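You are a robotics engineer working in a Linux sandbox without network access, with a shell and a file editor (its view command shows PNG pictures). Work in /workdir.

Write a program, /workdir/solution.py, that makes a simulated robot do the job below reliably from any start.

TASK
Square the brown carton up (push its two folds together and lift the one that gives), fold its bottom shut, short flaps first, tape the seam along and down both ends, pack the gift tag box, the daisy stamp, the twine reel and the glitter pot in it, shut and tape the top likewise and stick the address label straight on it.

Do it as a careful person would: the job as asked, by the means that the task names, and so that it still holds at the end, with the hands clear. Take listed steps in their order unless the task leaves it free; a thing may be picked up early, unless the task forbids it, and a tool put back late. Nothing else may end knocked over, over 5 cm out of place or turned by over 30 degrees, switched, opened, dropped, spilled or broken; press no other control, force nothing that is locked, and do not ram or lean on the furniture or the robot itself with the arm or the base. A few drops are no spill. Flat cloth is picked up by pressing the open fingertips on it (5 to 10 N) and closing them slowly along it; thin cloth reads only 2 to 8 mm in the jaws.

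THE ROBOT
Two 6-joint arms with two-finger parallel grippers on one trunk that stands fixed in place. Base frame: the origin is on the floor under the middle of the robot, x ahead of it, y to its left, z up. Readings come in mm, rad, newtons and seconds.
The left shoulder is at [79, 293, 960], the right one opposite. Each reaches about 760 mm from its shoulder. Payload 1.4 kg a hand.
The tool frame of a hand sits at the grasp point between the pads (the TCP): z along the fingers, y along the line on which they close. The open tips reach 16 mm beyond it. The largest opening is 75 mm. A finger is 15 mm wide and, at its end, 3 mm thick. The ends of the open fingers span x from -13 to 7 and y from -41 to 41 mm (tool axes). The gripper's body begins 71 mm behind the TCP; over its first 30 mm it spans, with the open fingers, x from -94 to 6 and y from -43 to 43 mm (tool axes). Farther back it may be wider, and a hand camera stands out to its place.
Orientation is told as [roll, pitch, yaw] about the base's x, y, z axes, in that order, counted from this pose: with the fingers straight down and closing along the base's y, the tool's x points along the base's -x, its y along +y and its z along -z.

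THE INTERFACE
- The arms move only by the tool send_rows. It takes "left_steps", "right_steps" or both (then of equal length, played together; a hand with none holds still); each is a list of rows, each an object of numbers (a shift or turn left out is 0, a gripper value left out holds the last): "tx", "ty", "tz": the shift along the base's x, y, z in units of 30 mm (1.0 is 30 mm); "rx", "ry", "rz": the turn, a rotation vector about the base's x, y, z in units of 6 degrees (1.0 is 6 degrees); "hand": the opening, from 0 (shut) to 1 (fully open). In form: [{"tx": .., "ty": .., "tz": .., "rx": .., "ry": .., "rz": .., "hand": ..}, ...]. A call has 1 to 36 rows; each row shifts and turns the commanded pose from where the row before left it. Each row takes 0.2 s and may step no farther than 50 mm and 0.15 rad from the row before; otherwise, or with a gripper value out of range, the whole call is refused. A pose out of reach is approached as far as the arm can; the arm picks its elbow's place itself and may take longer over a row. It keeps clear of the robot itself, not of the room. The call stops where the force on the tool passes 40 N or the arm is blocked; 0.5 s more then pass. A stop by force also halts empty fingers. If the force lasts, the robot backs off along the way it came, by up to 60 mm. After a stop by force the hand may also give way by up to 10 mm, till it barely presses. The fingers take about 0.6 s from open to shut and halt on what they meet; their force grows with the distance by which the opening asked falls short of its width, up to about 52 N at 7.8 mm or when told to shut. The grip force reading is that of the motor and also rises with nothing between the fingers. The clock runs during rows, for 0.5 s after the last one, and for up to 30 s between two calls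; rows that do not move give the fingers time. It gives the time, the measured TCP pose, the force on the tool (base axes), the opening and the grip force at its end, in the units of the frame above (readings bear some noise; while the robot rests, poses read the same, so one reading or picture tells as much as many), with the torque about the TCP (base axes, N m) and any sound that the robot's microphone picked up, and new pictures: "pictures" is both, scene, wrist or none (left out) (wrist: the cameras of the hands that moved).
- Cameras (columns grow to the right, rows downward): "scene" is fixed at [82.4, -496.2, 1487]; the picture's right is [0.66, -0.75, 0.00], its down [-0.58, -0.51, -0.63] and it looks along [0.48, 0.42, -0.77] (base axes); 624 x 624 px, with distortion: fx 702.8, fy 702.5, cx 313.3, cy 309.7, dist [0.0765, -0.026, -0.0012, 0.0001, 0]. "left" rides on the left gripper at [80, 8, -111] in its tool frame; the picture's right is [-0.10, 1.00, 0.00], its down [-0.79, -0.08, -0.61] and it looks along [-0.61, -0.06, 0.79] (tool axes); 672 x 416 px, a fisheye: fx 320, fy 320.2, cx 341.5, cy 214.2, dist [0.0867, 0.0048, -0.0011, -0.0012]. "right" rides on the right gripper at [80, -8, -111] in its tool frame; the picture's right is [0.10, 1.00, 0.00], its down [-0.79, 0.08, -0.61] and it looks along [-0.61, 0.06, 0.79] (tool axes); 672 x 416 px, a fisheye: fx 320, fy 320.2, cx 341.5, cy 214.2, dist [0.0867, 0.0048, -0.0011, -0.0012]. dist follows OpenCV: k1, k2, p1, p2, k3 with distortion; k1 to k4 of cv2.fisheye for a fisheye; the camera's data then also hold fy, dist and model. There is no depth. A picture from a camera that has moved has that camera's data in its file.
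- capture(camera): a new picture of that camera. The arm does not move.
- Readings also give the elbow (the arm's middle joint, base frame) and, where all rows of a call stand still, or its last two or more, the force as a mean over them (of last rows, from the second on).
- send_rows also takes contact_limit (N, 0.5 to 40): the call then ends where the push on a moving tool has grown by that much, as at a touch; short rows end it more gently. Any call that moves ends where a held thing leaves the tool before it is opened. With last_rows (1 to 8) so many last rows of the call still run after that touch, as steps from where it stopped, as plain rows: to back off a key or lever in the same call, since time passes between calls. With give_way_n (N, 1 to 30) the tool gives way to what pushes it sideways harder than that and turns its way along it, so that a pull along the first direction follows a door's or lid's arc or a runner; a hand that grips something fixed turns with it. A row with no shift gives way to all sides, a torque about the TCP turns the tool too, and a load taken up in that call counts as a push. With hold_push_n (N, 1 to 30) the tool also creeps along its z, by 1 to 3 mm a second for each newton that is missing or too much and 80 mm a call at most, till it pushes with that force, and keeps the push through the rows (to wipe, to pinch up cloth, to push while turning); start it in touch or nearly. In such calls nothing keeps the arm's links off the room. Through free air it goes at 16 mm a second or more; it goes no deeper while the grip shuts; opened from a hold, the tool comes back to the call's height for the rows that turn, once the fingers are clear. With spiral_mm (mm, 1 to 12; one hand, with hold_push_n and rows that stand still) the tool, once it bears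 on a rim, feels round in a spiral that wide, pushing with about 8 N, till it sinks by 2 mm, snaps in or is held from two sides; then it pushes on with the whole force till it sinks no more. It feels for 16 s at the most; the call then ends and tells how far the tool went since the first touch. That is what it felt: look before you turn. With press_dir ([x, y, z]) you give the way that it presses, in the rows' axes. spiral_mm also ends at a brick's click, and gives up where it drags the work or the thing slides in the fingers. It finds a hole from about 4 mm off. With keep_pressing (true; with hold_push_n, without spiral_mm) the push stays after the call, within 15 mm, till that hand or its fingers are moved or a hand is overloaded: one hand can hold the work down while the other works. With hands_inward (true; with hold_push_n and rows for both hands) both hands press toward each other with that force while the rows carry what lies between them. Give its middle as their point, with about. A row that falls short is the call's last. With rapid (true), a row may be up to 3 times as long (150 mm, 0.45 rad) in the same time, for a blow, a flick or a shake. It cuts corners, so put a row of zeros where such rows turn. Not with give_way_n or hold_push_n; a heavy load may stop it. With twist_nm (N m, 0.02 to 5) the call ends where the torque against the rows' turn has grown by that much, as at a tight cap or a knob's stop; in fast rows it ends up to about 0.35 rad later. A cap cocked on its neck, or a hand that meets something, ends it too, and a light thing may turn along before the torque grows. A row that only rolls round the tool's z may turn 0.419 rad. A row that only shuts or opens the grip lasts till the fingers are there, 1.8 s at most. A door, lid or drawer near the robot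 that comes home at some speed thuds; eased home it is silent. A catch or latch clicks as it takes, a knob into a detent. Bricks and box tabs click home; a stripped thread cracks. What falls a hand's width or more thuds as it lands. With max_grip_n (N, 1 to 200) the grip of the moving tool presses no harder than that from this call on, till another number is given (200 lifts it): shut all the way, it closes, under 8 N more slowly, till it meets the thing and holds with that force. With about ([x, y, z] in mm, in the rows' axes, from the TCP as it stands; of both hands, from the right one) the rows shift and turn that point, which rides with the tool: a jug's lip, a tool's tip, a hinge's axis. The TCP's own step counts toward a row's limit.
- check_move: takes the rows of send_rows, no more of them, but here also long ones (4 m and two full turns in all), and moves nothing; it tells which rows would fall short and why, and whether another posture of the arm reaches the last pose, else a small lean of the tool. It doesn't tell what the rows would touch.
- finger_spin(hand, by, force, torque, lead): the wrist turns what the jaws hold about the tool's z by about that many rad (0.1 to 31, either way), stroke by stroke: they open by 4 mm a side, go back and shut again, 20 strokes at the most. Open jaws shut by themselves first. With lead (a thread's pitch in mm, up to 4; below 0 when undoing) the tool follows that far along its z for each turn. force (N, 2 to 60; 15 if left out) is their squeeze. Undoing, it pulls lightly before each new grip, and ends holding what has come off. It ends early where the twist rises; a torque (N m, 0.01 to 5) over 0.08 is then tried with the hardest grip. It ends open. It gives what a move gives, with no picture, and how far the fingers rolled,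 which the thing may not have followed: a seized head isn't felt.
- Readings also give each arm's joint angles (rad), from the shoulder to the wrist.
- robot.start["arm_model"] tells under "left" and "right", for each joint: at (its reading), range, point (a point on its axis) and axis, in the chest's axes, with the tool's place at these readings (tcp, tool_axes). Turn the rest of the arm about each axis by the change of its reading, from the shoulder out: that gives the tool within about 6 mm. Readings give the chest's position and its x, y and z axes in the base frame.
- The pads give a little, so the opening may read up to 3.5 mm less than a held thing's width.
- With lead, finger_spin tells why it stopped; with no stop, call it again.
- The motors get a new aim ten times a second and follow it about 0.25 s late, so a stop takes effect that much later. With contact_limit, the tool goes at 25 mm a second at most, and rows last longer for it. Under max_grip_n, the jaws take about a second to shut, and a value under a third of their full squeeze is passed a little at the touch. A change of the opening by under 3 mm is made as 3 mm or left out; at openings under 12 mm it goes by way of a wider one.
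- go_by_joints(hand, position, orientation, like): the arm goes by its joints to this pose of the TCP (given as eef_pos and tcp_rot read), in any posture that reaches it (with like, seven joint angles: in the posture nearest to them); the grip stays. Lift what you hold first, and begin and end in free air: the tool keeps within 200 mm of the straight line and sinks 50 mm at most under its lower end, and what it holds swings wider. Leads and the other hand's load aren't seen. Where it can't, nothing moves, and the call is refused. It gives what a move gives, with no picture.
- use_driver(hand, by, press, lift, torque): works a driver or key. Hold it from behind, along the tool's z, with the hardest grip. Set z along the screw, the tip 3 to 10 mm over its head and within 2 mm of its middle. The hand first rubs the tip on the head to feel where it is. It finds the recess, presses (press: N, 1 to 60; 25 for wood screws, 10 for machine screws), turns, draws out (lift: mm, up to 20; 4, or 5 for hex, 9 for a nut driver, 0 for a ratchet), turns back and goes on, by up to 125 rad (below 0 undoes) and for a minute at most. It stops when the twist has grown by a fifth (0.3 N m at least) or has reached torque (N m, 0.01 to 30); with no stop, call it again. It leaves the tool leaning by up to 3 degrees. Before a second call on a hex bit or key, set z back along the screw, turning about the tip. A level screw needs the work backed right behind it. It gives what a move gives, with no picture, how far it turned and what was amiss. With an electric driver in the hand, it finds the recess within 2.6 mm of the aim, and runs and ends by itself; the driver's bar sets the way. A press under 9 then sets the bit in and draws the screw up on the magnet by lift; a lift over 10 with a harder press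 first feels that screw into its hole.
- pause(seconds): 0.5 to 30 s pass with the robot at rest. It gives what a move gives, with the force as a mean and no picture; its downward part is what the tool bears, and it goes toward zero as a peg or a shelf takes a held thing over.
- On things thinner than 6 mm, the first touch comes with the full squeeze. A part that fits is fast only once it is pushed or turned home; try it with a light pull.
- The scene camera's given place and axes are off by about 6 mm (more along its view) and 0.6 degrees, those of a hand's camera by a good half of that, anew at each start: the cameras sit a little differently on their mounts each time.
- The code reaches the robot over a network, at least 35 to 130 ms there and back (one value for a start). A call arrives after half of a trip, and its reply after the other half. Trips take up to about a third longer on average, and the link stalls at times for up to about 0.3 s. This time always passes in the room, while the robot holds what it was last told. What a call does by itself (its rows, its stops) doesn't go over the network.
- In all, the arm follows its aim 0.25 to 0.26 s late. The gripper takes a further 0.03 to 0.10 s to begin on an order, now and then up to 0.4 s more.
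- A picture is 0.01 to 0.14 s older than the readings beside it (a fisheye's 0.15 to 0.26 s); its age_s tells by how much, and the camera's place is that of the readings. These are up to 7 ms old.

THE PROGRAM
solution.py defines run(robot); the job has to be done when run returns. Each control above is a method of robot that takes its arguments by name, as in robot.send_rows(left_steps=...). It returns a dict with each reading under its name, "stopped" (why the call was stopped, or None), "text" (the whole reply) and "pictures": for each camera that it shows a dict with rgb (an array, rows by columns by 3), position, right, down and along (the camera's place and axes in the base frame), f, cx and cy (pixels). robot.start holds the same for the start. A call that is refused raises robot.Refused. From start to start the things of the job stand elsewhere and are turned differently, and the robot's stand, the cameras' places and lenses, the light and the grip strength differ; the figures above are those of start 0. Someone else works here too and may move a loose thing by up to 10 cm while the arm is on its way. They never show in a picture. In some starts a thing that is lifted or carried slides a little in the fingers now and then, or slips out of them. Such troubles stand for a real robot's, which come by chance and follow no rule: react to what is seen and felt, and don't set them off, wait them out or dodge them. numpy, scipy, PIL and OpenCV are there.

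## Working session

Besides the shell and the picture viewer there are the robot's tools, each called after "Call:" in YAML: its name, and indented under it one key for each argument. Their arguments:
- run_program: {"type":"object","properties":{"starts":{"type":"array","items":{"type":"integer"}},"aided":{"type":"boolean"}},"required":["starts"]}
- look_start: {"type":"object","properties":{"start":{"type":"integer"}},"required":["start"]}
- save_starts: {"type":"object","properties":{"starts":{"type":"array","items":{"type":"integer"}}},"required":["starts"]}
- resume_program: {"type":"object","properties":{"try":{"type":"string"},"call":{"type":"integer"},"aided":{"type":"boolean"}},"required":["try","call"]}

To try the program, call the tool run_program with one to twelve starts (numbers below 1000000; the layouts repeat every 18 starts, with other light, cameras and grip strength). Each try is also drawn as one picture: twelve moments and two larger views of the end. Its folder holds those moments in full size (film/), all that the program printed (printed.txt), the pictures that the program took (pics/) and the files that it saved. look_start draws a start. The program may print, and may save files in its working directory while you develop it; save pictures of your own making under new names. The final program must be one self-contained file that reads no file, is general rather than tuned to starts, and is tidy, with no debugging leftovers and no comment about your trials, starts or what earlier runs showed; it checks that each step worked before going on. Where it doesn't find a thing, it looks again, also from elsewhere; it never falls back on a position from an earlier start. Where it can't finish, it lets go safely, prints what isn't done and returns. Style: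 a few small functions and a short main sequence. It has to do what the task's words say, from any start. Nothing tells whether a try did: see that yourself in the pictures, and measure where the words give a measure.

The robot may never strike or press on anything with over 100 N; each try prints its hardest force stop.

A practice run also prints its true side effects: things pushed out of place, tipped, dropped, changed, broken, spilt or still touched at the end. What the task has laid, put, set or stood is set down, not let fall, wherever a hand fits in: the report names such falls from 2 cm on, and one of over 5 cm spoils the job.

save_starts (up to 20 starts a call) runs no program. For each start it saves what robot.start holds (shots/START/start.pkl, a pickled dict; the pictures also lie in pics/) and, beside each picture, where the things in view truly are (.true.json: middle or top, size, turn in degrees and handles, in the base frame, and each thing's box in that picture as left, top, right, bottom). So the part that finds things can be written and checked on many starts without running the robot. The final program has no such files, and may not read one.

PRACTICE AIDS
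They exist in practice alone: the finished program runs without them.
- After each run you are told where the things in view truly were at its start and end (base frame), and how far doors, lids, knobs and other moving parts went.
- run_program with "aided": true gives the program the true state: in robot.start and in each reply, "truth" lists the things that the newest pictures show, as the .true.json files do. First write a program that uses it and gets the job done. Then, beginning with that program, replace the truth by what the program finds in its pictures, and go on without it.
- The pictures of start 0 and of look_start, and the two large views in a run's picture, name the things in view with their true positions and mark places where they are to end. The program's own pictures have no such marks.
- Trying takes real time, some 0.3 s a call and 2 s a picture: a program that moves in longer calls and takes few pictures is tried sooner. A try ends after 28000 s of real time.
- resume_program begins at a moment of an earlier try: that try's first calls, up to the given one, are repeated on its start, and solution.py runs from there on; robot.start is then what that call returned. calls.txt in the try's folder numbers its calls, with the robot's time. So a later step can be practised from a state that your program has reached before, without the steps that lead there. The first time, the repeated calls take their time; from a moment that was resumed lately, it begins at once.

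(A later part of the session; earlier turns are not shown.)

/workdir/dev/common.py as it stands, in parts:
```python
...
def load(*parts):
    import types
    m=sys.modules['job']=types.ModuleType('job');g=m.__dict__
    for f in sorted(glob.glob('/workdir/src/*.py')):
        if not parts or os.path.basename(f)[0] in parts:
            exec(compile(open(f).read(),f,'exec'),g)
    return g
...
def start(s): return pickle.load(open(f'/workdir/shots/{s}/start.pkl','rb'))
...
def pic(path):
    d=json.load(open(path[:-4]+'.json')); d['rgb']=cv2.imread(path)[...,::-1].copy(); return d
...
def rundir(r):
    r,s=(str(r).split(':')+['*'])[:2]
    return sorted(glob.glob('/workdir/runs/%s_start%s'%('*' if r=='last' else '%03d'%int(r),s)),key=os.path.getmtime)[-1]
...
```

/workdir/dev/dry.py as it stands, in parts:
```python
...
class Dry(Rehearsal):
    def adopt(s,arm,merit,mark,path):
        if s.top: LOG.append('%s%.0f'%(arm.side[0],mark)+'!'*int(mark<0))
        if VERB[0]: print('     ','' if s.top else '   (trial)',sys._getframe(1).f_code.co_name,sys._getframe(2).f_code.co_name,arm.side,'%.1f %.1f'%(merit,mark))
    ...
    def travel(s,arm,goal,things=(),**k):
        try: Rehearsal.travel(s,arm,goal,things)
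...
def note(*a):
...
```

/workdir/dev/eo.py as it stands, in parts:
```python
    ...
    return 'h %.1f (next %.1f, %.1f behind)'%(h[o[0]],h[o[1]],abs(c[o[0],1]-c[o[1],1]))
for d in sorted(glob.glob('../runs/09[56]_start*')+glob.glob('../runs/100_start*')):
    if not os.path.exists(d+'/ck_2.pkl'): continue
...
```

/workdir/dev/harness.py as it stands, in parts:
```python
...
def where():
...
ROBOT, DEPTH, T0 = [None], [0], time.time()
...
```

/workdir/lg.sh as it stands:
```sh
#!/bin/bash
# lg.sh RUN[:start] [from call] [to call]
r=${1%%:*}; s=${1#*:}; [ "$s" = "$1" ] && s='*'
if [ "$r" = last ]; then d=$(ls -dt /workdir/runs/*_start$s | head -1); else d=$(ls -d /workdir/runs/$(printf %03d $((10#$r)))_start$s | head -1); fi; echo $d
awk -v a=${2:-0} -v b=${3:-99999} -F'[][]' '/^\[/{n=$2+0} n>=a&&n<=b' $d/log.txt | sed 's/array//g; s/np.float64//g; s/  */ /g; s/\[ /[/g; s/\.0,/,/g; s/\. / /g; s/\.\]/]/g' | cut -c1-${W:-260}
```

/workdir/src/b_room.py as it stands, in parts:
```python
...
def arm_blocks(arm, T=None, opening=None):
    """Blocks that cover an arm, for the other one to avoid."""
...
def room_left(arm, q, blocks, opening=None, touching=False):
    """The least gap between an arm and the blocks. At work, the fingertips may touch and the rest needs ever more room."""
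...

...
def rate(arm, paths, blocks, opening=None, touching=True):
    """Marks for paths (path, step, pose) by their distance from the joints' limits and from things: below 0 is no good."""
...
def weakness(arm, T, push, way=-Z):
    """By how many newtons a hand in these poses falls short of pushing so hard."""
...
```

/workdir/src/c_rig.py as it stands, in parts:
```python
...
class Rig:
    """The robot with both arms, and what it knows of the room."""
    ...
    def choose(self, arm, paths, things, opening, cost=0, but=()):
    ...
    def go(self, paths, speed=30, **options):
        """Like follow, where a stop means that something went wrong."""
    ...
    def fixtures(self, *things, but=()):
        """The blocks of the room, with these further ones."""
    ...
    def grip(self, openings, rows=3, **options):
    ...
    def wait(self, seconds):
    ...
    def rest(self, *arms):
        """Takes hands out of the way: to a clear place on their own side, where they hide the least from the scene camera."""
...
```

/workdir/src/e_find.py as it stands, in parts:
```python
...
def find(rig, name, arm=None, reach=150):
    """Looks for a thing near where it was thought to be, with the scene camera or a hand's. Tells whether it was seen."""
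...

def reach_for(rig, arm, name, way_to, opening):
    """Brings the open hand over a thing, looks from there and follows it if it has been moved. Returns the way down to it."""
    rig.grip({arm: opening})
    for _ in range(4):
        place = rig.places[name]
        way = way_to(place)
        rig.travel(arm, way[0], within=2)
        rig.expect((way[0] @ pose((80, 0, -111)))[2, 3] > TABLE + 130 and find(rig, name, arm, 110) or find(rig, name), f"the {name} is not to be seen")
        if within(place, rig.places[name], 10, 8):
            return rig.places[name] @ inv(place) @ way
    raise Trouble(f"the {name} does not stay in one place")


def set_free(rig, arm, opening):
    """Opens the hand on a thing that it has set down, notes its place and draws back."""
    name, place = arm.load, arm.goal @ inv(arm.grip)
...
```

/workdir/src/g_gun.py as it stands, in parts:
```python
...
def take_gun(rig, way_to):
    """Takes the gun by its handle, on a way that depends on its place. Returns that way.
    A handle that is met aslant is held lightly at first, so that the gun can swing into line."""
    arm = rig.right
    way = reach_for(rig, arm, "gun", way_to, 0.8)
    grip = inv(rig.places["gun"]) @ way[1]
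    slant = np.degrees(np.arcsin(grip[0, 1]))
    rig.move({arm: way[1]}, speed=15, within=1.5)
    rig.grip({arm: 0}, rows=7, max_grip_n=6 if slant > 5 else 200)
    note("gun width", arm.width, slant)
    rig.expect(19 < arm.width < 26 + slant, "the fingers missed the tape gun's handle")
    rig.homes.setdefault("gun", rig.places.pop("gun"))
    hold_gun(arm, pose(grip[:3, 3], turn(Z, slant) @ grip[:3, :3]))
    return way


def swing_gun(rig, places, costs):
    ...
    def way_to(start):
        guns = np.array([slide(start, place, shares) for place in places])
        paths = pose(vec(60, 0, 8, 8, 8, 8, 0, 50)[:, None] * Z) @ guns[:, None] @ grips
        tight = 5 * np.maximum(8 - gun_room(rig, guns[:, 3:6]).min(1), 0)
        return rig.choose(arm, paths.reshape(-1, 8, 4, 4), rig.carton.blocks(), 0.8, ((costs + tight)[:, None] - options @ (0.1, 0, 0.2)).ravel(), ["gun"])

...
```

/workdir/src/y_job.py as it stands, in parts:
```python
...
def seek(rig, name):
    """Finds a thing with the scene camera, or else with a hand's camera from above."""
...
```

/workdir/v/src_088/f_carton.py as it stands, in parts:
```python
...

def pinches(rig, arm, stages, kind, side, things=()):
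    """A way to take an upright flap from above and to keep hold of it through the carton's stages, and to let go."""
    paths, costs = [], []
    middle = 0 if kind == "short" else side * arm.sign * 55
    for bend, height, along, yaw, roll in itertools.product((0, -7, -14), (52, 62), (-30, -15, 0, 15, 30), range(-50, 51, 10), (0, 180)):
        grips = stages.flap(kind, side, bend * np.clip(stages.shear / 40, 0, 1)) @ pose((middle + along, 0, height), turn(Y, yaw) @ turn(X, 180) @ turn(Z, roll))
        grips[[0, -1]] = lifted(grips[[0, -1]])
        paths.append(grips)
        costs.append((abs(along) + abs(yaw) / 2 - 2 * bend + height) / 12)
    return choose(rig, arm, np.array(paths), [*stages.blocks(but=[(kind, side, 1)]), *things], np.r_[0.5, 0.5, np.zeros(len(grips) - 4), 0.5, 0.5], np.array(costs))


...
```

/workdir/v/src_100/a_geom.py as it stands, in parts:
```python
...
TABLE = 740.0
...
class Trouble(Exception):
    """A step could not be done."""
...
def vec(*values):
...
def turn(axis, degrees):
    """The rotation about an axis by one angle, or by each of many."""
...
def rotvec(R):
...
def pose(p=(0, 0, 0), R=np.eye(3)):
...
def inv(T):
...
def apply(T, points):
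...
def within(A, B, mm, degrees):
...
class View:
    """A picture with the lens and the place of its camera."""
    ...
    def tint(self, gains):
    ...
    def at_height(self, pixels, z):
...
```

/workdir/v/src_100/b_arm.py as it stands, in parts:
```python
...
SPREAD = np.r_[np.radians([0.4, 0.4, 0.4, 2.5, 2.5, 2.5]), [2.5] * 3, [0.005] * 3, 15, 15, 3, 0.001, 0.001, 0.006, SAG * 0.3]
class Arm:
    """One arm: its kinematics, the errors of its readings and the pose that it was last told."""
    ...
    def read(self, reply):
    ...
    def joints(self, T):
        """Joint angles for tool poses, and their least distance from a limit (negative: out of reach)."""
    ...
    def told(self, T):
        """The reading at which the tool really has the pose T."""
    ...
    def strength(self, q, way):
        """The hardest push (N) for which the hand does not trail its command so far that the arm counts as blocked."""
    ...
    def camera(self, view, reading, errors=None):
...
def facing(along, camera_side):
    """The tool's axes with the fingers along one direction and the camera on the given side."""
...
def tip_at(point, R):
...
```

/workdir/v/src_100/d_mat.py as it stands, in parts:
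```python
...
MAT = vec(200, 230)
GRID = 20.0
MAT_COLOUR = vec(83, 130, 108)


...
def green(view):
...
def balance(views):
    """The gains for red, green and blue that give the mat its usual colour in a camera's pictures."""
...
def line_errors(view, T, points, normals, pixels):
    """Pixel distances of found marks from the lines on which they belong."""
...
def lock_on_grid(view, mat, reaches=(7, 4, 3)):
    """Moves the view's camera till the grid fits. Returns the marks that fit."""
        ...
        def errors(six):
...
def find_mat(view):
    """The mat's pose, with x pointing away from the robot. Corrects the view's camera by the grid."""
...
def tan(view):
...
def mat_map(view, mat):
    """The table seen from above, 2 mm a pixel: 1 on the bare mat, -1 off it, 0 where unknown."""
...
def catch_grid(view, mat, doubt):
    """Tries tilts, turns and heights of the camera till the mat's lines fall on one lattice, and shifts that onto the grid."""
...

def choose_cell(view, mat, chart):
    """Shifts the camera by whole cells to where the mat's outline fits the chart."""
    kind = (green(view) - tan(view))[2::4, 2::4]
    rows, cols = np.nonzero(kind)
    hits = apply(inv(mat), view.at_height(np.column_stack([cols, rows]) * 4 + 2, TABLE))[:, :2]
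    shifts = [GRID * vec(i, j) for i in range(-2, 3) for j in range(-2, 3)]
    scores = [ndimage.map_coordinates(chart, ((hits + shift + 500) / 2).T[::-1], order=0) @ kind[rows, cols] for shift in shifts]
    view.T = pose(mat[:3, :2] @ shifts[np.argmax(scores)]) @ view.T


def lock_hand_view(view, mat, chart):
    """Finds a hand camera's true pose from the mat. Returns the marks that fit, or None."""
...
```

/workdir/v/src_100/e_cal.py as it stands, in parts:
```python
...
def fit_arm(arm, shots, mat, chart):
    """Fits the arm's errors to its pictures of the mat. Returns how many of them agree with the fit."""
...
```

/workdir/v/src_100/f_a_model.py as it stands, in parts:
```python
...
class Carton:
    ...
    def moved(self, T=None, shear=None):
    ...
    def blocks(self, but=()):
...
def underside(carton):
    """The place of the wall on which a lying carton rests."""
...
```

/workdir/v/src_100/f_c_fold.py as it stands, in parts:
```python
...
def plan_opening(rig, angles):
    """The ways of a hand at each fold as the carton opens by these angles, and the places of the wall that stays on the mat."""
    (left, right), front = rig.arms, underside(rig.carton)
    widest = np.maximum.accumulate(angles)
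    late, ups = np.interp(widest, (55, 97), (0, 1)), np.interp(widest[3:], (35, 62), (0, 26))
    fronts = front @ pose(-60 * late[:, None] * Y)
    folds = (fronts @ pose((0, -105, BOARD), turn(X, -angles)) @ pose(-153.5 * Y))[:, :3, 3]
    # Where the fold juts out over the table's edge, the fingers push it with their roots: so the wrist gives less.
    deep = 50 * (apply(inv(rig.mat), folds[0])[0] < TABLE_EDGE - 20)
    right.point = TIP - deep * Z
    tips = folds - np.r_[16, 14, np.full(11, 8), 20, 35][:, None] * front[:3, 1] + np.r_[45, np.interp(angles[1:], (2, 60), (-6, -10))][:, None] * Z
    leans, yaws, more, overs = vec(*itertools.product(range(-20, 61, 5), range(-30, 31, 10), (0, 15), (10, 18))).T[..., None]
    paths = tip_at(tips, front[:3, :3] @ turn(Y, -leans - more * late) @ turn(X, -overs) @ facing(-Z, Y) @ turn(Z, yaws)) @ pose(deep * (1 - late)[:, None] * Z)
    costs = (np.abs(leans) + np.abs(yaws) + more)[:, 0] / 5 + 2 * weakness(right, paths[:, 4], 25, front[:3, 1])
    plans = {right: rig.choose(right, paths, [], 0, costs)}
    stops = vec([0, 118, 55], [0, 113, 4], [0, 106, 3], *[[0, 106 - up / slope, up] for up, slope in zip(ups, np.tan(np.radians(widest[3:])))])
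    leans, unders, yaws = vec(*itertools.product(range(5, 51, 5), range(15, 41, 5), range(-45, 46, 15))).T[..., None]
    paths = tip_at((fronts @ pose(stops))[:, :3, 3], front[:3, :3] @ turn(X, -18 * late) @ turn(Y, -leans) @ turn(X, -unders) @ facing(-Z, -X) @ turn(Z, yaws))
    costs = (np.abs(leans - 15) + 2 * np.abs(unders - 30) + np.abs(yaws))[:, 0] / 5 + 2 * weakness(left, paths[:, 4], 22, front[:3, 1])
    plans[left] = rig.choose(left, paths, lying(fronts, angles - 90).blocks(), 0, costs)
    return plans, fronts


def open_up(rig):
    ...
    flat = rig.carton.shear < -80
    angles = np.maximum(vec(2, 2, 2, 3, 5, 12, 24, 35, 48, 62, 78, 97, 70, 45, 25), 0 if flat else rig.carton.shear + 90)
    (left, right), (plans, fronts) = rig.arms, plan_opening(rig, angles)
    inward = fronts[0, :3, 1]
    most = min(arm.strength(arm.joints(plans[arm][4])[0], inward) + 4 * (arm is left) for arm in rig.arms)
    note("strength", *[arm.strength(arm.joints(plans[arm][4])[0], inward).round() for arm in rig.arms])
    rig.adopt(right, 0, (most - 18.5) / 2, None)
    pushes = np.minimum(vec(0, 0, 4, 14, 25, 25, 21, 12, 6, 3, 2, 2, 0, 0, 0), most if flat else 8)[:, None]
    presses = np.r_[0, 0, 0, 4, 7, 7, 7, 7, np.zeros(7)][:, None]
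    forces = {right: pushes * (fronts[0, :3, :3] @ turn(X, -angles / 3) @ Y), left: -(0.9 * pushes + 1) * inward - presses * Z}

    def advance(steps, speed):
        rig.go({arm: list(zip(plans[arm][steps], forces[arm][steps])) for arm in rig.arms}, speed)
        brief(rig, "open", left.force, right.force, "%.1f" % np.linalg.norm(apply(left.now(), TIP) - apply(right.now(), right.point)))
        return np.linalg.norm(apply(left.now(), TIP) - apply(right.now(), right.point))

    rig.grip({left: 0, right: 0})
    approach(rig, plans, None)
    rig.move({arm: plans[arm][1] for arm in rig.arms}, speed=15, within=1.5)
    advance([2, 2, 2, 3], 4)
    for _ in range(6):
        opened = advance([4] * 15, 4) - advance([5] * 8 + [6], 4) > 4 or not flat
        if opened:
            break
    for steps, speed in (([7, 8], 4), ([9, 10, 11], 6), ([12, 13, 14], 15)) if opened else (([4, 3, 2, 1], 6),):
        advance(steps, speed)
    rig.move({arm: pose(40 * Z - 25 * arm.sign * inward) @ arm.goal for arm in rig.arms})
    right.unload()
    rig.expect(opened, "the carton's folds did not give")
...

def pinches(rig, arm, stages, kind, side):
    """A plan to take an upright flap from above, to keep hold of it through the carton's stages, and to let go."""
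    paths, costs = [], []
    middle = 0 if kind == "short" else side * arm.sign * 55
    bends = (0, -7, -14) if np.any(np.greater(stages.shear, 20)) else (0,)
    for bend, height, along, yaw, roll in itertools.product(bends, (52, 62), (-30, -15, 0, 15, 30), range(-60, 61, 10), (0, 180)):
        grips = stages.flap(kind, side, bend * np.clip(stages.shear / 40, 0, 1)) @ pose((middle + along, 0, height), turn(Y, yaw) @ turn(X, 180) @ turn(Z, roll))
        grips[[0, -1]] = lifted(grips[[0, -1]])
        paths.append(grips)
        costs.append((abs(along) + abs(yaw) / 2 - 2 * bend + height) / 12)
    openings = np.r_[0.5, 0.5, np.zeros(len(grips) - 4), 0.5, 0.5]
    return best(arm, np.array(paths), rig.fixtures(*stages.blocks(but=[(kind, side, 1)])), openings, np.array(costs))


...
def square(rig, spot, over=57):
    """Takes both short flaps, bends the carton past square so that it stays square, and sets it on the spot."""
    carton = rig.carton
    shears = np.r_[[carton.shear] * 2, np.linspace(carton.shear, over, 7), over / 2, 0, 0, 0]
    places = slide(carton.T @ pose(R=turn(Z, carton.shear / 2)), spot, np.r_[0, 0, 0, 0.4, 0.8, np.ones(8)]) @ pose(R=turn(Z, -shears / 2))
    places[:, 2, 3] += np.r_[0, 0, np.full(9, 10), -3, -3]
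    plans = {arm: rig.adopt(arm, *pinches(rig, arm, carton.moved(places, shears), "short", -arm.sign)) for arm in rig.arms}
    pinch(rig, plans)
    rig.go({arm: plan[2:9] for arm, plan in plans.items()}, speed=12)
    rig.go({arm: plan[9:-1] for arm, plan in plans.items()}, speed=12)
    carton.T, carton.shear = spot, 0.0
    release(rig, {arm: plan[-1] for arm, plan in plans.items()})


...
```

```bash
cd /workdir; grep -h "other arm\|itself" runs/09[4-9]_start*/trace.txt runs/100_start*/trace.txt | awk '{for(i=1;i<=NF;i++) if ($i ~ /\//) {print $i; break}}' | sort | uniq -c; grep -H "other arm" runs/100_start*/trace.txt | cut -c1-420 | head -5; cat dev/ed.py dev/ck.py
```

```text
      9 calibrate/move
      8 square_up/square/pinch/approach/travel
     12 square_up/square/pinch/approach/travel/move
      6 withdraw/move
runs/100_start1/trace.txt:26 t=29.0 send_rows [('left_steps', 9)] calibrate stopped=None L [403.2, -109.4, 912.5] F[-2.5, 8.0, -0.9] w75.0 left hand out of reach, approached as far as the arm can: row 6 (row 6: the arm would meet the other arm; short by 6.0 mm and 0.105 rad)
runs/100_start12/trace.txt:179 t=353.3 send_rows [('left_steps', 17)] square_up/square/pinch/approach/travel stopped=None L [347.1, 35.8, 1031.8] F[0.3, 0.0, 2.1] w38.1 left hand out of reach, approached as far as the arm can: row 14 (row 14: the arm would meet the other arm; short by 4.0 mm and 0.0 rad)
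runs/100_start12/trace.txt:182 t=355.6 send_rows [('left_steps', 4)] withdraw/move stopped=None L [346.1, 36.2, 1041.5] F[-1.0, 1.9, -0.4] w60.9 left hand out of reach, approached as far as the arm can: row 1 (row 1: the arm would meet the other arm; short by 4.0 mm and 0.0 rad)
runs/100_start12/trace.txt:184 t=358.0 send_rows [('right_steps', 4)] withdraw/move stopped=None R [388.0, -173.7, 1039.2] F[-1.3, -2.5, -2.9] w60.7 right hand out of reach, approached as far as the arm can: row 2 (row 2: the arm would meet the other arm; short by 15.0 mm and 0.0 rad)
runs/100_start12/trace.txt:187 t=363.1 send_rows [('left_steps', 16)] square_up/square/pinch/approach/travel stopped=None L [338.6, 35.0, 1055.1] F[-2.2, 3.9, -4.2] w37.0 left hand out of reach, approached as far as the arm can: row 1 (row 1: the arm would meet the other arm; short by 7.0 mm and 0.017 rad)
def sub(f,a,b,n=1):
    f='/workdir/src/'+f if '/' not in f else f
    s=open(f).read(); assert s.count(a)==n,(f,a,s.count(a)); open(f,'w').write(s.replace(a,b))
def fn(f,name,new):
    "replace a top-level function or a method"
    import re
    f='/workdir/src/'+f; s=open(f).read()
    m=re.search(r'^( *)def %s\(.*?(?=\n+^\1(?:def |class |@)|\n+^[^\s]|\n*\Z)'%name,s,re.S|re.M); assert m,name
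    open(f,'w').write(s[:m.start()]+new.strip('\n')+s[m.end():])
from dry import *
def from_ck(run,k):
    n,real=pickle.load(open(rundir(run)+f'/ck_{k}.pkl','rb'))
    rig=Dry.__new__(Dry);vars(rig).update(vars(real));rig.robot=None;rig.top=True;rig.worst=99
    return rig
if __name__=='__main__':
    rig=from_ck(sys.argv[1],sys.argv[2]);VERB[0]=len(sys.argv)>4
    print('carton',fmt(rig.carton.T),'gun',fmt(rig.places['gun']),'leaflet',fmt(inv(rig.mat)@rig.places['leaflet']))
    try:
        for words,f in STEPS[int(sys.argv[2]):int(sys.argv[3])+1]: LOG.append('|'+f.__name__);f(rig)
    except Trouble as e: print(e)
    print(' '.join(LOG))
```

```bash
cd /workdir; W=250 ./lg.sh 100:15 0 120 | grep -v "fit\|plan\|CHECKP" | head -20
```

```text
/workdir/runs/100_start15
[0] ===== measure the cameras and arms
[8] STOPPED short [([22.9, 6.2])] calibrate
[28] [16.7 38.1 45.2 8.2 11.6 20.8 4.6 85.2]
[28] [0.1]
[28] left 8 1 [-0 -0.1 -0 0.8 0.6 1.7] [0.4 0.1 -0.4] [2.3 -1.1 0.8]
[28] TROUBLE the left arm could not be measured against the mat persist/calibrate/expect
[29] [529 -152 742] -82.0 0 trouble
[39] STOPPED short [([23.1, 6.3])] calibrate
[59] [16.3 17.2 46.6 20.1 12.6 7 3.7 58.3]
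[59] [0.7 0.9]
[59] left 8 2 [-0.1 -0.3 -0 1.6 0.6 1.1] [-1.1 1 0.7] [16.1 -0.4 1.8]
[59] TROUBLE the left arm could not be measured against the mat persist/calibrate/expect
[60] [529 -152 742] -82.0 0 trouble
[70] STOPPED short [([46.7, 12.5])] calibrate
[90] [5.5 39.6 59 4.4 3.4 5.9 4 ]
[90] [2.3 1.8 1.9 2.3 1.4]
[90] left 8 5 [-0.1 -0.5 0 1.9 0.5 1.1] [2.3 0.4 1.9] [-0.8 1.3 -0.9]
[117] [2.8 2.5 71.3 4.7 30 1.8 2.8 2 ]
[117] [2.9 2.2 2.7 1.7 1.2 2.5]
```

```bash
cd /workdir; cp -r src v/src_100b; ls runs/100_start15/pics | head -30; cat runs/100_start15/pics/$(ls runs/100_start15/pics | grep left.json | head -1); cat dev/common.py; ls dev
```

```text
000_left.json
000_left.png
000_right.json
000_right.png
000_scene.json
000_scene.png
002_scene.json
002_scene.png
004_left.json
004_left.png
008_left.json
008_left.png
011_left.json
011_left.png
015_left.json
015_left.png
018_left.json
018_left.png
022_left.json
022_left.png
026_left.json
026_left.png
029_left.json
029_left.png
033_left.json
033_left.png
034_scene.json
034_scene.png
039_scene.json
039_scene.png
{"position": [274.5, 183.4, 1067.7], "right": [0.0989, 0.9951, 0.0039], "down": [0.7795, -0.0799, 0.6212], "along": [0.6185, -0.0584, -0.7836], "f": 320.0, "cx": 341.5, "cy": 214.2, "fy": 320.2, "dist": [0.0867, 0.0048, -0.0011, -0.0012], "model": "fisheye", "age_s": 0.155}import sys,glob,pickle,json,os
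sys.path.insert(0,'/workdir')
def load(*parts):
    import types
    m=sys.modules['job']=types.ModuleType('job');g=m.__dict__
    for f in sorted(glob.glob('/workdir/src/*.py')):
        if not parts or os.path.basename(f)[0] in parts:
            exec(compile(open(f).read(),f,'exec'),g)
    return g
import numpy as np,cv2
def start(s): return pickle.load(open(f'/workdir/shots/{s}/start.pkl','rb'))
def truth(s):
    seen={}
    for c in ['scene','left','right']:
        for t in json.load(open(f'/workdir/shots/{s}/pics/000_{c}.true.json'))['things']: seen[t['name']]=t
    return seen
def pic(path):
    d=json.load(open(path[:-4]+'.json')); d['rgb']=cv2.imread(path)[...,::-1].copy(); return d
def save(name,im,f=1):
    if im.ndim==2: im=np.dstack([im]*3)
    if f!=1: im=cv2.resize(im,None,fx=f,fy=f,interpolation=cv2.INTER_CUBIC if f>1 else cv2.INTER_AREA)
    cv2.imwrite('/workdir/v/'+name+'.png',np.clip(im,0,255).astype(np.uint8)[...,::-1])
def grid(ims,cols):
    h=max(i.shape[0] for i in ims);w=max(i.shape[1] for i in ims)
    ims=[np.pad(i if i.ndim==3 else np.dstack([i]*3),((0,h-i.shape[0]),(0,w-i.shape[1]),(0,0))) for i in ims]
    while len(ims)%cols: ims.append(ims[0]*0)
    return np.vstack([np.hstack(ims[i:i+cols]) for i in range(0,len(ims),cols)])
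np.set_printoptions(precision=2,suppress=True,linewidth=160)
def lastrun(): return sorted(glob.glob('/workdir/runs/*'),key=os.path.getmtime)[-1]
def snapview(View,run,k):
    d=lastrun() if run=='last' else '/workdir/runs/'+run
    s=pickle.load(open(sorted(glob.glob(d+'/s_*.pkl'))[k],'rb')); v=View.__new__(View); v.__dict__.update(s['view']); v.info=s; return v
def rundir(r):
    r,s=(str(r).split(':')+['*'])[:2]
    return sorted(glob.glob('/workdir/runs/%s_start%s'%('*' if r=='last' else '%03d'%int(r),s)),key=os.path.getmtime)[-1]
def loadview(g,f):
    s=pickle.load(open(f,'rb'));v=g['View'].__new__(g['View']);vars(v).update(s['view']);v.info=s
    v.rgb=cv2.imdecode(v.rgb,1)[...,::-1].copy();v.clear=np.float32(cv2.imdecode(v.clear,0)/255);return v
bg.sh
calres.pkl
calsets.pkl
ck.py
common.py
crops.py
d1.py
d2.py
d3.py
d4.py
dry.py
e1.py
e2.py
e3.py
e4.py
e5.py
e6.py
e7.py
e8.py
e_cal.py
ec.py
ed.py
ef.py
eo.py
fake.py
guns.pkl
harness.py
harness_old.py
kfit.py
layouts.pkl
mats.pkl
sc.py
sf.py
sheet.py
t1.py
t10.py
t11.py
t12.py
t13.py
t14.py
t15.py
t16.py
t17.py
t18.py
t19.py
t2.py
t20.py
t21.py
t22.py
t23.py
t3.py
t30.py
t31.py
t32.py
t33.py
t34.py
t35.py
t36.py
t37.py
t38.py
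t4.py
t40.py
t41.py
t5.py
t50.py
t51.py
t52.py
t53.py
t54.py
t55.py
t56.py
t57.py
t6.py
t60.py
t61.py
t62.py
t63.py
t64.py
t7.py
t70.py
t71.py
t72.py
t73.py
t74.py
t75.py
t8.py
t9.py
tr.py
trace.txt
vv.sh
x.py
```

```bash
cd /workdir/dev; cat > cal1.py <<'E'
from common import *
g=load();globals().update({k:v for k,v in g.items() if k[:2]!='__'})
g['note']=lambda *a:None
out={}
for d in sorted(glob.glob('../runs/100_start*')):
    s=int(d.split('start')[1]); st=start(s)
    scene=View(pic(d+'/pics/002_scene.png')); scene.tint(balance([scene])); mat=find_mat(scene); chart=mat_map(scene,mat)
    for side in ('left','right'):
        arm=Arm(side); arm.read(st); mount=inv(arm.reading)@View(st['pictures'][side]).told
        fs=sorted(glob.glob(d+f'/pics/*_{side}.png'))[2:10]
        vs=[View(pic(f)) for f in fs]; gains=balance(vs); shots=[]
        for v in vs:
            v.tint(gains); r=v.told@inv(mount); v.T=arm.camera(v,r); T0=v.T
            if lock_hand_view(v,mat,chart):
                v.rgb=v.clear=None; shots.append((v.T,v.told,r))
        out[s,side]=mat,shots
pickle.dump(out,open('cal100.pkl','wb'))
E
time OMP_NUM_THREADS=1 python3 cal1.py
cat > cal2.py <<'E'
from common import *
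import types
g=load();globals().update({k:v for k,v in g.items() if k[:2]!='__'})
g['note']=lambda *a:None
g['lock_hand_view']=lambda *a:True
for (s,side),(mat,shots) in pickle.load(open('cal100.pkl','rb')).items():
    arm=Arm(side); sh=[(types.SimpleNamespace(T=T,told=told),r) for T,told,r in shots]
    n=fit_arm(arm,sh,mat,None)
    offs=np.array([(inv(mat)@T)[:2,3]-(inv(mat)@arm.camera(v,r))[:2,3] for (T,_,_),(v,r) in zip(shots,sh)])
    print(s,side,len(sh),n,np.degrees(arm.errors[:6]).round(1),arm.errors[12:15].round(0),' '.join('%.0f,%.0f'%tuple(o) for o in offs if np.abs(o).max()>3))
E
OMP_NUM_THREADS=1 python3 cal2.py
```

```text
0 left 8 8 [ 0.2 -0.6  0.2 -0.7 -0.6 -1.8] [ -6. -13.  -1.] 
0 right 8 6 [ 0.2 -0.6  0.1 -0.3 -1.1 -3. ] [ -4. -11.   0.] -0,-19 0,-19
1 left 8 7 [-0.  -0.5 -0.2 -2.8  1.7 -0.3] [-20.  -9.  -0.] 2,-40
1 right 7 6 [ 0.1 -0.3  0.   1.4 -0.4 -4. ] [ 4. -3. -1.] 1,-18
10 left 8 8 [ 0.2 -0.6  0.1  1.5 -1.   0. ] [  2. -10.  -2.] 
10 right 7 7 [ 0.3 -0.3  0.3  2.8 -2.6  3.6] [10. -8. -1.] 
12 left 8 8 [-0.3 -0.6 -0.   0.9  0.6  2. ] [20. -3. -1.] 
12 right 8 8 [-0.4 -0.7 -0.1 -3.   0.2  3. ] [-1. -1.  0.] 
15 left 8 1 [-0.  -0.1 -0.   0.8  0.6  1.7] [ 2. -1.  1.] 1,5 22,-12 -1,-36 -1,3 2,-56
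15 right 8 6 [-0.2 -0.4 -0.   2.3  0.7 -2.8] [5. 2. 2.] 1,-39 20,-0
17 left 8 8 [ 0.3 -0.  -0.2 -3.1  0.3 -3. ] [-16.   9.   5.] 
17 right 8 4 [ 0.5 -0.5 -0.1  1.5 -0.2  2.8] [13.  2.  0.] -1,-18 0,-58 -21,2
2 left 8 5 [-0.1 -0.5 -0.   0.9  0.7 -1.7] [8. 4. 1.] -20,-1 -40,-1 -0,-20
2 right 7 4 [-0.4 -0.5 -0.1  0.7 -0.6 -3.2] [ 4. 10. -0.] 22,1 -1,-40 -21,-1
3 left 8 5 [-0.4 -0.6  0.  -0.3  2.9  1.5] [ 9. -4.  0.] 1,19 -19,2
3 right 8 8 [-0.4 -0.8  0.3  1.7  1.8 -0.8] [17. -2. -1.] 
4 left 8 8 [-0.3 -0.2 -0.1  2.2 -0.4 -0.1] [26.  1.  2.] 
4 right 7 7 [-0.4 -0.3 -0.3 -3.3 -0.1  3.9] [-6. -2.  4.] 
7 left 8 8 [-0.4 -0.4 -0.1 -1.8  1.8  1.8] [6. 3. 1.] 
7 right 8 8 [-0.3 -0.7 -0.2 -1.2 -0.   1. ] [4. 5. 1.] 
8 left 8 8 [ 0.2 -0.4  0.2  1.6  0.6  2.2] [ 1. -5. -3.] 
8 right 8 8 [-0.  -0.6 -0.1 -1.4  0.6 -3.2] [-7.  0.  0.] 
9 left 8 6 [-0.4 -0.4  0.1  3.2  2.8  1.2] [12.  0.  0.] -21,-1 -19,-1
9 right 7 7 [-0.2 -0.5  0.   2.2  1.3 -2.4] [10.  1. -1.] 
real	0m53.033s
user	0m51.204s
sys	0m2.982s
```

```bash
cd /workdir; cat > /tmp/e1.py <<'E'
import sys; sys.path.insert(0,'/workdir/dev'); from ed import *
fn('d_mat.py','choose_cell','''
def outline_scores(view, mat, chart):
    """How well the bare part of the mat fits the chart, for each shift of the camera by whole cells."""
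    kind = (green(view) - tan(view))[2::4, 2::4]
    rows, cols = np.nonzero(kind)
    hits = apply(inv(mat), view.at_height(np.column_stack([cols, rows]) * 4 + 2, TABLE))[:, :2]
    return vec(*[ndimage.map_coordinates(chart, ((hits + shift + 500) / 2).T[::-1], order=0) @ kind[rows, cols] for shift in CELLS])
''')
fn('d_mat.py','lock_hand_view','''
def lock_hand_view(view, mat):
    """Finds a hand camera's true pose from the mat's lines, but for a shift by whole cells. Tells whether they fit."""
    marks = catch_grid(view, mat, 8) and lock_on_grid(view, mat, (5, 3, 3))
    return marks and len(marks[0]) > 60 and line_errors(view, view.T, *marks).std() < 0.33
''')
sub('d_mat.py','GRID = 20.0\n','GRID = 20.0\nCELLS = GRID * vec(*itertools.product(range(-2, 3), repeat=2))\n')
fn('e_cal.py','fit_arm','''
def fit_errors(arm, shots, level_mm):
    """Fits the arm's errors to the places of its camera, which are sure to so many mm in the level. Returns the shots that agree."""
    def misses(x):
        pairs = [(view.T, arm.camera(view, reading, x * SPREAD)) for view, reading in shots]
        return np.reshape([np.r_[(B - A)[:3, 3] / (level_mm, level_mm, 0.6), rotvec((inv(A) @ B)[:3, :3]) / 0.002] for A, B in pairs], (-1, 6))

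    x = np.zeros(len(SPREAD))
    for loss in ("soft_l1", "linear"):
        x = least_squares(lambda x: np.r_[misses(x).ravel(), x], x, loss=loss, max_nfev=25).x
        shots = [shot for shot, miss in zip(shots, misses(x)) if np.linalg.norm(miss) < 7]
    arm.errors = x * SPREAD
    return shots


def fit_arm(arm, shots, mat, chart):
    """Fits the arm's errors to its pictures of the mat, whose cells are told apart by all of them together. Returns how many agree."""
    shots = fit_errors(arm, [(view, reading) for view, reading in shots if lock_hand_view(view, mat)], 30)
    if not shots:
        return 0
    offs = vec(*[(view.T - arm.camera(view, reading))[:3, 3] @ mat[:3, :2] for view, reading in shots])
    common = np.angle(np.exp(2j * np.pi * offs / GRID).sum(0)) * GRID / (2 * np.pi)
    for (view, _), cells in zip(shots, np.round((common - offs) / GRID)):
        view.T = pose(mat[:3, :2] @ cells * GRID) @ view.T
    scores = sum(outline_scores(view, mat, chart) for view, _ in shots)
    note("cells", CELLS[scores.argmax()], np.sort(scores)[-3:] - scores.max())
    for view, _ in shots:
        view.T = pose(mat[:3, :2] @ CELLS[scores.argmax()]) @ view.T
    return len(fit_errors(arm, shots, 0.6))
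''')
E
python3 /tmp/e1.py; cd dev; cat > cal3.py <<'E'
from common import *
g=load();globals().update({k:v for k,v in g.items() if k[:2]!='__'})
N=[];g['note']=lambda *a:N.append(a[1:])
ds=sorted(glob.glob('../runs/'+sys.argv[1]))
if os.fork()==0: ds=ds[1::2]; child=1
else: ds=ds[::2]; child=0
for d in ds:
    s=int(d.split('start')[1]); st=start(s%18)
    scene=View(pic(d+'/pics/002_scene.png')); scene.tint(balance([scene])); mat=find_mat(scene); chart=mat_map(scene,mat)
    for side in ('left','right'):
        arm=Arm(side); arm.read(st); mount=inv(arm.reading)@View(st['pictures'][side]).told
        fs=sorted(glob.glob(d+f'/pics/*_{side}.png'))[2:10]
        vs=[View(pic(f)) for f in fs]; gains=balance(vs); shots=[]
        for v in vs:
            v.tint(gains); r=v.told@inv(mount); v.T=arm.camera(v,r); shots.append((v,r))
        n=fit_arm(arm,shots,mat,chart)
        print(d[8:],side,n,np.degrees(arm.errors[:6]).round(1),arm.errors[12:15].round(0),*N[-1],flush=True)
if not child: os.wait()
E
time OMP_NUM_THREADS=1 python3 cal3.py '100_start*' | sort
```

```text
100_start0 left 8 [ 0.2 -0.6  0.2 -0.7 -0.6 -1.8] [ -6. -13.  -1.] [  0. -20.] [-2559.29  -990.55     0.  ]
100_start0 right 8 [ 0.2 -0.8  0.1 -0.2 -1.1 -3. ] [ -3. -10.  -1.] [  0. -20.] [-5200.13 -1815.57     0.  ]
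100_start1 left 7 [-0.  -0.8  0.1 -3.1  1.8 -0.3] [-20.  -9.   1.] [-20.   0.] [-4038.22 -2321.25     0.  ]
100_start1 right 7 [ 0.1 -0.4  0.2  1.3 -0.4 -4. ] [ 4. -3. -0.] [0. 0.] [-3833.33 -1922.33     0.  ]
100_start10 left 8 [ 0.2 -0.6  0.1  1.5 -1.   0. ] [  2. -10.  -2.] [0. 0.] [-4729.79 -3060.22     0.  ]
100_start10 right 7 [ 0.3 -0.3  0.4  2.8 -2.6  3.6] [10. -8. -1.] [0. 0.] [-4666.7 -4414.      0. ]
100_start12 left 8 [-0.3 -0.5 -0.1  0.9  0.6  2. ] [20. -2. -1.] [20.  0.] [-5750.12 -4653.97     0.  ]
100_start12 right 8 [-0.4 -0.7 -0.1 -3.   0.2  3. ] [-1. -1.  0.] [0. 0.] [-5211.96 -4724.81     0.  ]
100_start15 left 8 [-0.1 -0.4 -0.   2.2  0.5  1. ] [ 5.  2. -3.] [0. 0.] [-2069.24  -948.52     0.  ]
100_start15 right 8 [-0.2 -0.4 -0.1  2.4  0.7 -2.8] [5. 2. 1.] [0. 0.] [-4554.9  -2909.96     0.  ]
100_start17 left 8 [ 0.3 -0.1 -0.3 -3.1  0.3 -3. ] [-16.   9.   5.] [-20.   0.] [-3341.66 -2276.8      0.  ]
100_start17 right 8 [ 0.4 -0.3 -0.3  1.6 -0.3  2.6] [12.  4. -1.] [ 0. 20.] [-5108.84 -3751.43     0.  ]
100_start2 left 8 [-0.1 -0.4  0.2  0.9  0.6 -1.7] [9. 3. 0.] [0. 0.] [-3092.58 -2213.99     0.  ]
100_start2 right 7 [-0.1 -0.3 -0.1  0.6 -0.7 -2.8] [5. 7. 0.] [0. 0.] [-4422.24 -3093.91     0.  ]
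100_start3 left 8 [-0.4 -0.6  0.1 -0.2  2.8  1.4] [10. -4.  1.] [20.  0.] [-5435.41 -2311.36     0.  ]
100_start3 right 8 [-0.4 -0.9  0.4  1.7  1.8 -0.8] [17. -1. -2.] [20.  0.] [-6407.24 -4182.65     0.  ]
100_start4 left 8 [-0.3 -0.3 -0.1  2.2 -0.4 -0.2] [27.  2.  2.] [20.  0.] [-3287.87 -3120.97     0.  ]
100_start4 right 7 [-0.4 -0.4 -0.2 -3.4 -0.1  3.9] [-5. -2.  4.] [0. 0.] [-3930.64 -3774.77     0.  ]
100_start7 left 8 [-0.4 -0.5 -0.  -1.7  1.8  1.8] [6. 2. 1.] [0. 0.] [-4342.5  -3293.92     0.  ]
100_start7 right 8 [-0.3 -0.9 -0.2 -1.1  0.   0.9] [4. 5. 1.] [0. 0.] [-5422.38 -4342.19     0.  ]
100_start8 left 7 [ 0.2 -0.4  0.2  1.7  0.6  2.2] [ 2. -5. -3.] [0. 0.] [-3843.5  -2848.26     0.  ]
100_start8 right 8 [-0.  -0.6 -0.1 -1.4  0.6 -3.2] [-7.  0.  1.] [0. 0.] [-4311.73 -4139.83     0.  ]
100_start9 left 8 [-0.4 -0.3 -0.1  3.4  2.7  1.2] [12. -0. -2.] [0. 0.] [-3730.03 -2247.1      0.  ]
100_start9 right 7 [-0.2 -0.6  0.   2.2  1.3 -2.4] [10.  1. -1.] [0. 0.] [-5546.49 -4781.27     0.  ]
real	1m18.047s
user	2m32.855s
sys	0m1.011s
```

```bash
cd /workdir; cat > /tmp/e2.py <<'E'
import sys; sys.path.insert(0,'/workdir/dev'); from ed import *
f='f_c_fold.py'
# --- opening
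sub(f,'''    costs = (np.abs(leans) + np.abs(yaws) + more)[:, 0] / 5 + 2 * weakness(right''','''    costs = (np.abs(leans) + np.abs(yaws) + more + 2 * overs)[:, 0] / 5 + 2 * weakness(right''')
sub(f,'''    stops = vec([0, 118, 55], [0, 113, 4], [0, 106, 3], *[[0, 106''','''    stops = vec([0, 122, 55], [0, 117, 4], [0, 110, 0], *[[0, 106''')
sub(f,'''    leans, unders, yaws = vec(*itertools.product(range(5, 51, 5), range(15, 41, 5), range(-45, 46, 15))).T[..., None]
    paths = tip_at((fronts @ pose(stops))[:, :3, 3], front[:3, :3] @ turn(X, -18 * late) @ turn(Y, -leans) @ turn(X, -unders) @ facing(-Z, -X) @ turn(Z, yaws))
    costs = (np.abs(leans - 15) + 2 * np.abs(unders - 30) + np.abs(yaws))[:, 0] / 5 + 2 * weakness(left, paths[:, 4], 22, front[:3, 1])
''','''    leans, unders, yaws = vec(*itertools.product(range(5, 51, 5), range(15, 41, 5), range(-40, 41, 10))).T[..., None]
    axes = turn(X, -18 * late) @ turn(Y, -leans) @ turn(X, -unders) @ facing(-Z, -X) @ turn(Z, yaws)
    paths = tip_at((fronts @ pose(stops))[:, :3, 3], front[:3, :3] @ axes)
    # The fingertip's low corner should lead, and meet the fold at the height of its crease.
    leads, heights = 15 * axes[:, 0, 1, 0] * np.sign(axes[:, 0, 2, 0]), 6 * np.abs(axes[:, 0, 2, 1])
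    costs = np.abs(leans - 15)[:, 0] / 5 + 4 * np.abs(heights - 3.2) + 2 * np.abs(leads - 3.5) + 2 * weakness(left, paths[:, 4], 22, front[:3, 1])
''')
sub(f,'presses = np.r_[0, 0, 0, 4, 7, 7, 7, 7, np.zeros(7)][:, None]','presses = np.r_[0, 0, np.full(6, 7), np.zeros(7)][:, None]')
sub(f,'''    advance([2, 2, 2, 3], 4)
    for _ in range(6):''','''    rig.go({left: [(plans[left][2], -7 * Z)]}, speed=5)
    advance([2, 3], 4)
    for _ in range(4):''')
# --- squaring with room between the arms
sub(f,'def pinches(rig, arm, stages, kind, side):','def pinches(rig, arm, stages, kind, side, things=()):')
sub(f,"rig.fixtures(*stages.blocks(but=[(kind, side, 1)])), openings, np.array(costs))","rig.fixtures(*stages.blocks(but=[(kind, side, 1)]), *things), openings, np.array(costs))")
sub(f,'''    plans = {arm: rig.adopt(arm, *pinches(rig, arm, carton.moved(places, shears), "short", -arm.sign)) for arm in rig.arms}
''','''    plans, others = {}, []
    for arm in rig.arms:
        plans[arm] = rig.adopt(arm, *pinches(rig, arm, carton.moved(places, shears), "short", -arm.sign, others))
        others = [(T, half + 15) for T, half in arm_blocks(arm, plans[arm], 0.5)]
''')
# --- finding from above
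fn('e_find.py','reach_for','''
def reach_for(rig, arm, name, way_to, opening):
    """Brings the open hand over a thing, looks from there and follows it if it has been moved. Returns the way down to it."""
    rig.grip({arm: opening})
    for again in range(4):
        place = rig.places[name]
        way = way_to(place)
        rig.travel(arm, way[0], within=2)
        if not (find(rig, name, arm, 110) or find(rig, name) or again):
            rig.rest(arm)
            seek(rig, name)
        elif within(place, rig.places[name], 10, 8):
            return rig.places[name] @ inv(place) @ way
    raise Trouble(f"the {name} does not stay in one place")
''')
sub('g_gun.py','''        paths = pose(vec(60, 0, 8, 8, 8, 8, 0, 50)[:, None] * Z) @ guns[:, None] @ grips
''','''        paths = pose((vec(60, 0, 8, 8, 8, 8, 0, 50) + options[:, 1:2] * np.eye(8)[0])[..., None] * Z) @ guns[:, None] @ grips
''')
E
python3 /tmp/e2.py; cd dev; sed -i "s/glob.glob('..\/runs\/09\[56\]_start\*')+//" eo.py; OMP_NUM_THREADS=1 python3 eo.py | cut -c1-170
```

```text
100_start0 67  19.0 26.0 slip | L z [ 0.21 -0.57 -0.79] h 3.5 (next 5.9, 2.1 behind) | R z [-0.   -0.17 -0.98] x [-0.17  0.97 -0.17] 
100_start0 123  23.0 22.0 slip | L z [ 0.14 -0.57 -0.81] h 3.5 (next 4.6, 2.1 behind) | R z [-0.   -0.17 -0.98] x [-0.    0.98 -0.17] 
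100_start1 88  19.0 29.0 fail1 | L z [ 0.45 -0.42 -0.78] h 2.2 (next 9.7, 0.0 behind) | R z [ 0.   -0.17 -0.98] x [-0.    0.98 -0.17] 
100_start1 131  20.0 26.0 slip | L z [ 0.5  -0.5  -0.71] h 3.0 (next 10.4, 2.3 behind) | R z [ 0.   -0.17 -0.98] x [-0.    0.98 -0.17] 
100_start1 182  19.0 26.0 slip | L z [ 0.56 -0.5  -0.66] h 2.9 (next 11.4, 2.3 behind) | R z [-0.   -0.17 -0.98] x [-0.    0.98 -0.17] 
100_start10 103  23.0 25.0 slip | L z [ 0.2  -0.64 -0.74] h 8.8 (next 3.4, 2.0 behind) | R z [ 0.08 -0.31 -0.95] x [ 0.03  0.95 -0.31] 
100_start10 153  20.0 24.0 slip | L z [ 0.2  -0.64 -0.74] h 8.8 (next 3.4, 2.0 behind) | R z [ 0.08 -0.31 -0.95] x [ 0.03  0.95 -0.31] 
100_start12 147  27.0 29.0 OPEN1 | L z [ 0.22 -0.5  -0.84] h 3.3 (next 4.4, 4.4 behind) | R z [ 0.   -0.17 -0.98] x [ 0.    0.98 -0.17] 
100_start15 155  22.0 21.0 fail6 | L z [ 0.2  -0.64 -0.74] h 3.9 (next 6.1, 2.0 behind) | R z [-0.   -0.31 -0.95] x [ 0.    0.95 -0.31] 
100_start15 186  22.0 21.0 slip | L z [ 0.2  -0.64 -0.74] h 3.9 (next 6.1, 2.0 behind) | R z [-0.   -0.31 -0.95] x [ 0.    0.95 -0.31] 
100_start17 67  22.0 23.0 OPEN5 | L z [ 0.22 -0.5  -0.84] h 3.3 (next 4.4, 4.4 behind) | R z [-0.   -0.31 -0.95] x [ 0.    0.95 -0.31] 
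100_start2 71  25.0 29.0 OPEN2 | L z [ 0.3  -0.5  -0.81] h 3.1 (next 7.0, 2.3 behind) | R z [ 0.17 -0.17 -0.97] x [ 0.03  0.98 -0.17] 
100_start3 67  18.0 22.0 fail6 | L z [ 0.38 -0.42 -0.82] h 2.3 (next 8.6, 0.0 behind) | R z [ 0.   -0.17 -0.98] x [ 0.    0.98 -0.17] 
100_start3 98  17.0 22.0 fail6 | L z [ 0.45 -0.42 -0.78] h 2.2 (next 9.7, 0.0 behind) | R z [-0.   -0.17 -0.98] x [ 0.    0.98 -0.17] 
100_start3 152  23.0 25.0 slip | L z [ 0.22 -0.5  -0.84] h 3.3 (next 4.4, 4.4 behind) | R z [ 0.   -0.17 -0.98] x [-0.    0.98 -0.17] 
100_start3 206  24.0 26.0 OPEN1 | L z [ 0.21 -0.57 -0.79] h 3.7 (next 4.5, 4.2 behind) | R z [-0.   -0.17 -0.98] x [ 0.    0.98 -0.17] 
100_start4 90  17.0 29.0 slip | L z [ 0.22 -0.5  -0.84] h 3.3 (next 4.4, 4.4 behind) | R z [ 0.   -0.17 -0.98] x [-0.17  0.97 -0.17] 
100_start4 142  22.0 29.0 OPEN1 | L z [ 0.21 -0.57 -0.79] h 3.5 (next 5.9, 2.1 behind) | R z [-0.   -0.17 -0.98] x [-0.    0.98 -0.17] 
100_start7 91  19.0 26.0 OPEN1 | L z [ 0.22 -0.5  -0.84] h 3.3 (next 4.4, 4.4 behind) | R z [-0.   -0.17 -0.98] x [ 0.    0.98 -0.17] 
100_start8 66  19.0 23.0 slip | L z [ 0.21 -0.57 -0.79] h 3.5 (next 5.9, 2.1 behind) | R z [-0.   -0.31 -0.95] x [ 0.    0.95 -0.31] 
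100_start9 67  20.0 29.0 OPEN3 | L z [ 0.23 -0.42 -0.88] h 6.3 (next 2.4, 0.0 behind) | R z [ 0.   -0.17 -0.98] x [-0.34  0.93 -0.16] 
```

```bash
cd /workdir/dev; cat > t80.py <<'E'
from common import *
g=load();globals().update({k:v for k,v in g.items() if k[:2]!='__'})
g['note']=lambda *a:None
for run,k in (('100:10',103),('100:9',67),('100:3',67),('100:1',88)):
    d=rundir(run); n,rig=pickle.load(open(d+'/ck_2.pkl','rb'));rig.robot=None;rig.least=-99
    f=[x for x in sorted(glob.glob(d+'/v_*_carton.pkl')) if int(os.path.basename(x)[2:6])<=k][-1]
    rig.carton=pickle.load(open(f,'rb'))['seen']
    def spy(arm,paths,things,opening,cost=0,but=()):
        if arm.side=='left':
            o=np.argsort(cost)[:5]; P=vec(*itertools.product(range(5, 51, 5), range(15, 41, 5), range(-40, 41, 10)))
            q,m=arm.joints(paths)
            marks=rate(arm,paths,rig.fixtures(*things),0)
            for i in [*o,np.argmax(np.where(marks>0,100+marks-cost,0))]:
                rl=room_left(arm,q[i],rig.fixtures(*things),0,True)
                print(run,P[i],'cost %.1f mark %.1f'%(cost[i],marks[i]),'margin %.2f@%d'%(m[i].min(),m[i].argmin()),np.degrees(q[i,m[i].argmin()]).round(0),'room %.0f@%d'%(rl.min(),rl.argmin()),'S%.0f'%arm.strength(q[i,4],underside(rig.carton)[:3,1]))
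        return Rig.choose(rig,arm,paths,things,opening,cost,but)
    rig.choose=spy
    plan_opening(rig,vec(2, 2, 2, 3, 5, 12, 24, 35, 48, 62, 78, 97, 70, 45, 25))
E
OMP_NUM_THREADS=1 python3 t80.py
```

```text
100:10 [ 15.  35. -20.] cost 3.6 mark -12.9 margin 0.91@11 [-34.  48.  26. -30. -32. -66.] room -13@1 S22
100:10 [ 15.  40. -20.] cost 4.2 mark -17.0 margin 0.85@11 [-32.  51.  27. -38. -37. -67.] room -17@1 S26
100:10 [ 10.  35. -10.] cost 5.0 mark -6.7 margin 0.91@11 [-33.  48.  21. -22. -36. -56.] room -7@1 S22
100:10 [ 20.  40. -20.] cost 5.5 mark -15.9 margin 0.73@11 [-33.  50.  30. -44. -33. -67.] room -16@1 S25
100:10 [ 15.  40. -10.] cost 6.0 mark -9.9 margin 0.87@11 [-33.  50.  26. -37. -37. -58.] room -10@1 S25
100:10 [15. 40. 10.] cost 12.0 mark 4.0 margin 0.89@11 [-34.  48.  26. -35. -36. -39.] room 5@11 S22
100:9 [ 15.  35. -20.] cost 3.2 mark -25.2 margin 0.57@0 [-19.  56. -21.  41. -35. -18.] room -25@1 S23
100:9 [ 15.  30. -20.] cost 4.0 mark -21.1 margin 0.60@0 [-20.  54. -20.  40. -30. -19.] room -21@1 S21
100:9 [ 15.  40. -20.] cost 4.2 mark -28.5 margin 0.50@11 [-22.  65. -16.  18. -57. -30.] room -29@1 S24
100:9 [ 15.  35. -10.] cost 4.4 mark -15.1 margin 0.56@0 [-20.  56. -21.  41. -35.  -8.] room -15@1 S22
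100:9 [ 20.  35. -20.] cost 4.6 mark -25.9 margin 0.60@11 [-23.  60.  -7.   8. -51. -33.] room -26@1 S22
100:9 [15. 25.  0.] cost 16.2 mark 0.7 margin 0.60@0 [-24.  53. -19.  41. -24.  -3.] room 1@11 S19
100:3 [ 15.  35. -20.] cost 3.8 mark -23.7 margin 0.61@0 [-16.  56. -19.  33. -33. -29.] room -24@8 S22
100:3 [ 15.  40. -20.] cost 4.2 mark -26.1 margin 0.58@11 [-19.  65. -14.   4. -52. -45.] room -26@1 S24
100:3 [ 20.  40. -20.] cost 5.5 mark -22.1 margin 0.61@11 [-19.  63.  -7.  -6. -50. -46.] room -22@2 S24
100:3 [ 20.  35. -20.] cost 5.5 mark -25.4 margin 0.70@11 [-20.  61.  -7.  -2. -45. -45.] room -25@8 S22
100:3 [ 15.  40. -10.] cost 6.0 mark -22.6 margin 0.58@11 [-19.  65. -14.   4. -52. -36.] room -23@1 S23
100:3 [25. 25.  0.] cost 22.4 mark 0.2 margin 0.94@11 [-24.  54.  -1.  -3. -31. -26.] room 0@2 S17
100:1 [ 15.  30. -20.] cost 2.1 mark -31.3 margin 0.86@11 [-30.  50.  12.  -9. -37. -53.] room -31@2 S23
100:1 [ 15.  30. -10.] cost 2.8 mark -21.1 margin 0.87@11 [-30.  50.  11.  -8. -36. -43.] room -21@2 S22
100:1 [ 15.  35. -20.] cost 3.2 mark -35.8 margin 0.78@11 [-29.  52.  13. -14. -42. -54.] room -36@1 S26
100:1 [ 20.  30. -20.] cost 3.5 mark -28.0 margin 0.91@11 [-31.  48.  17. -17. -34. -53.] room -28@2 S22
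100:1 [ 10.  30. -10.] cost 3.9 mark -24.8 margin 0.82@11 [-30.  52.   5.   1. -39. -42.] room -25@1 S23
100:1 [30. 25.  0.] cost 23.4 mark 0.1 margin 1.04@11 [-35.  43.  25. -27. -21. -35.] room 0@11 S17
```

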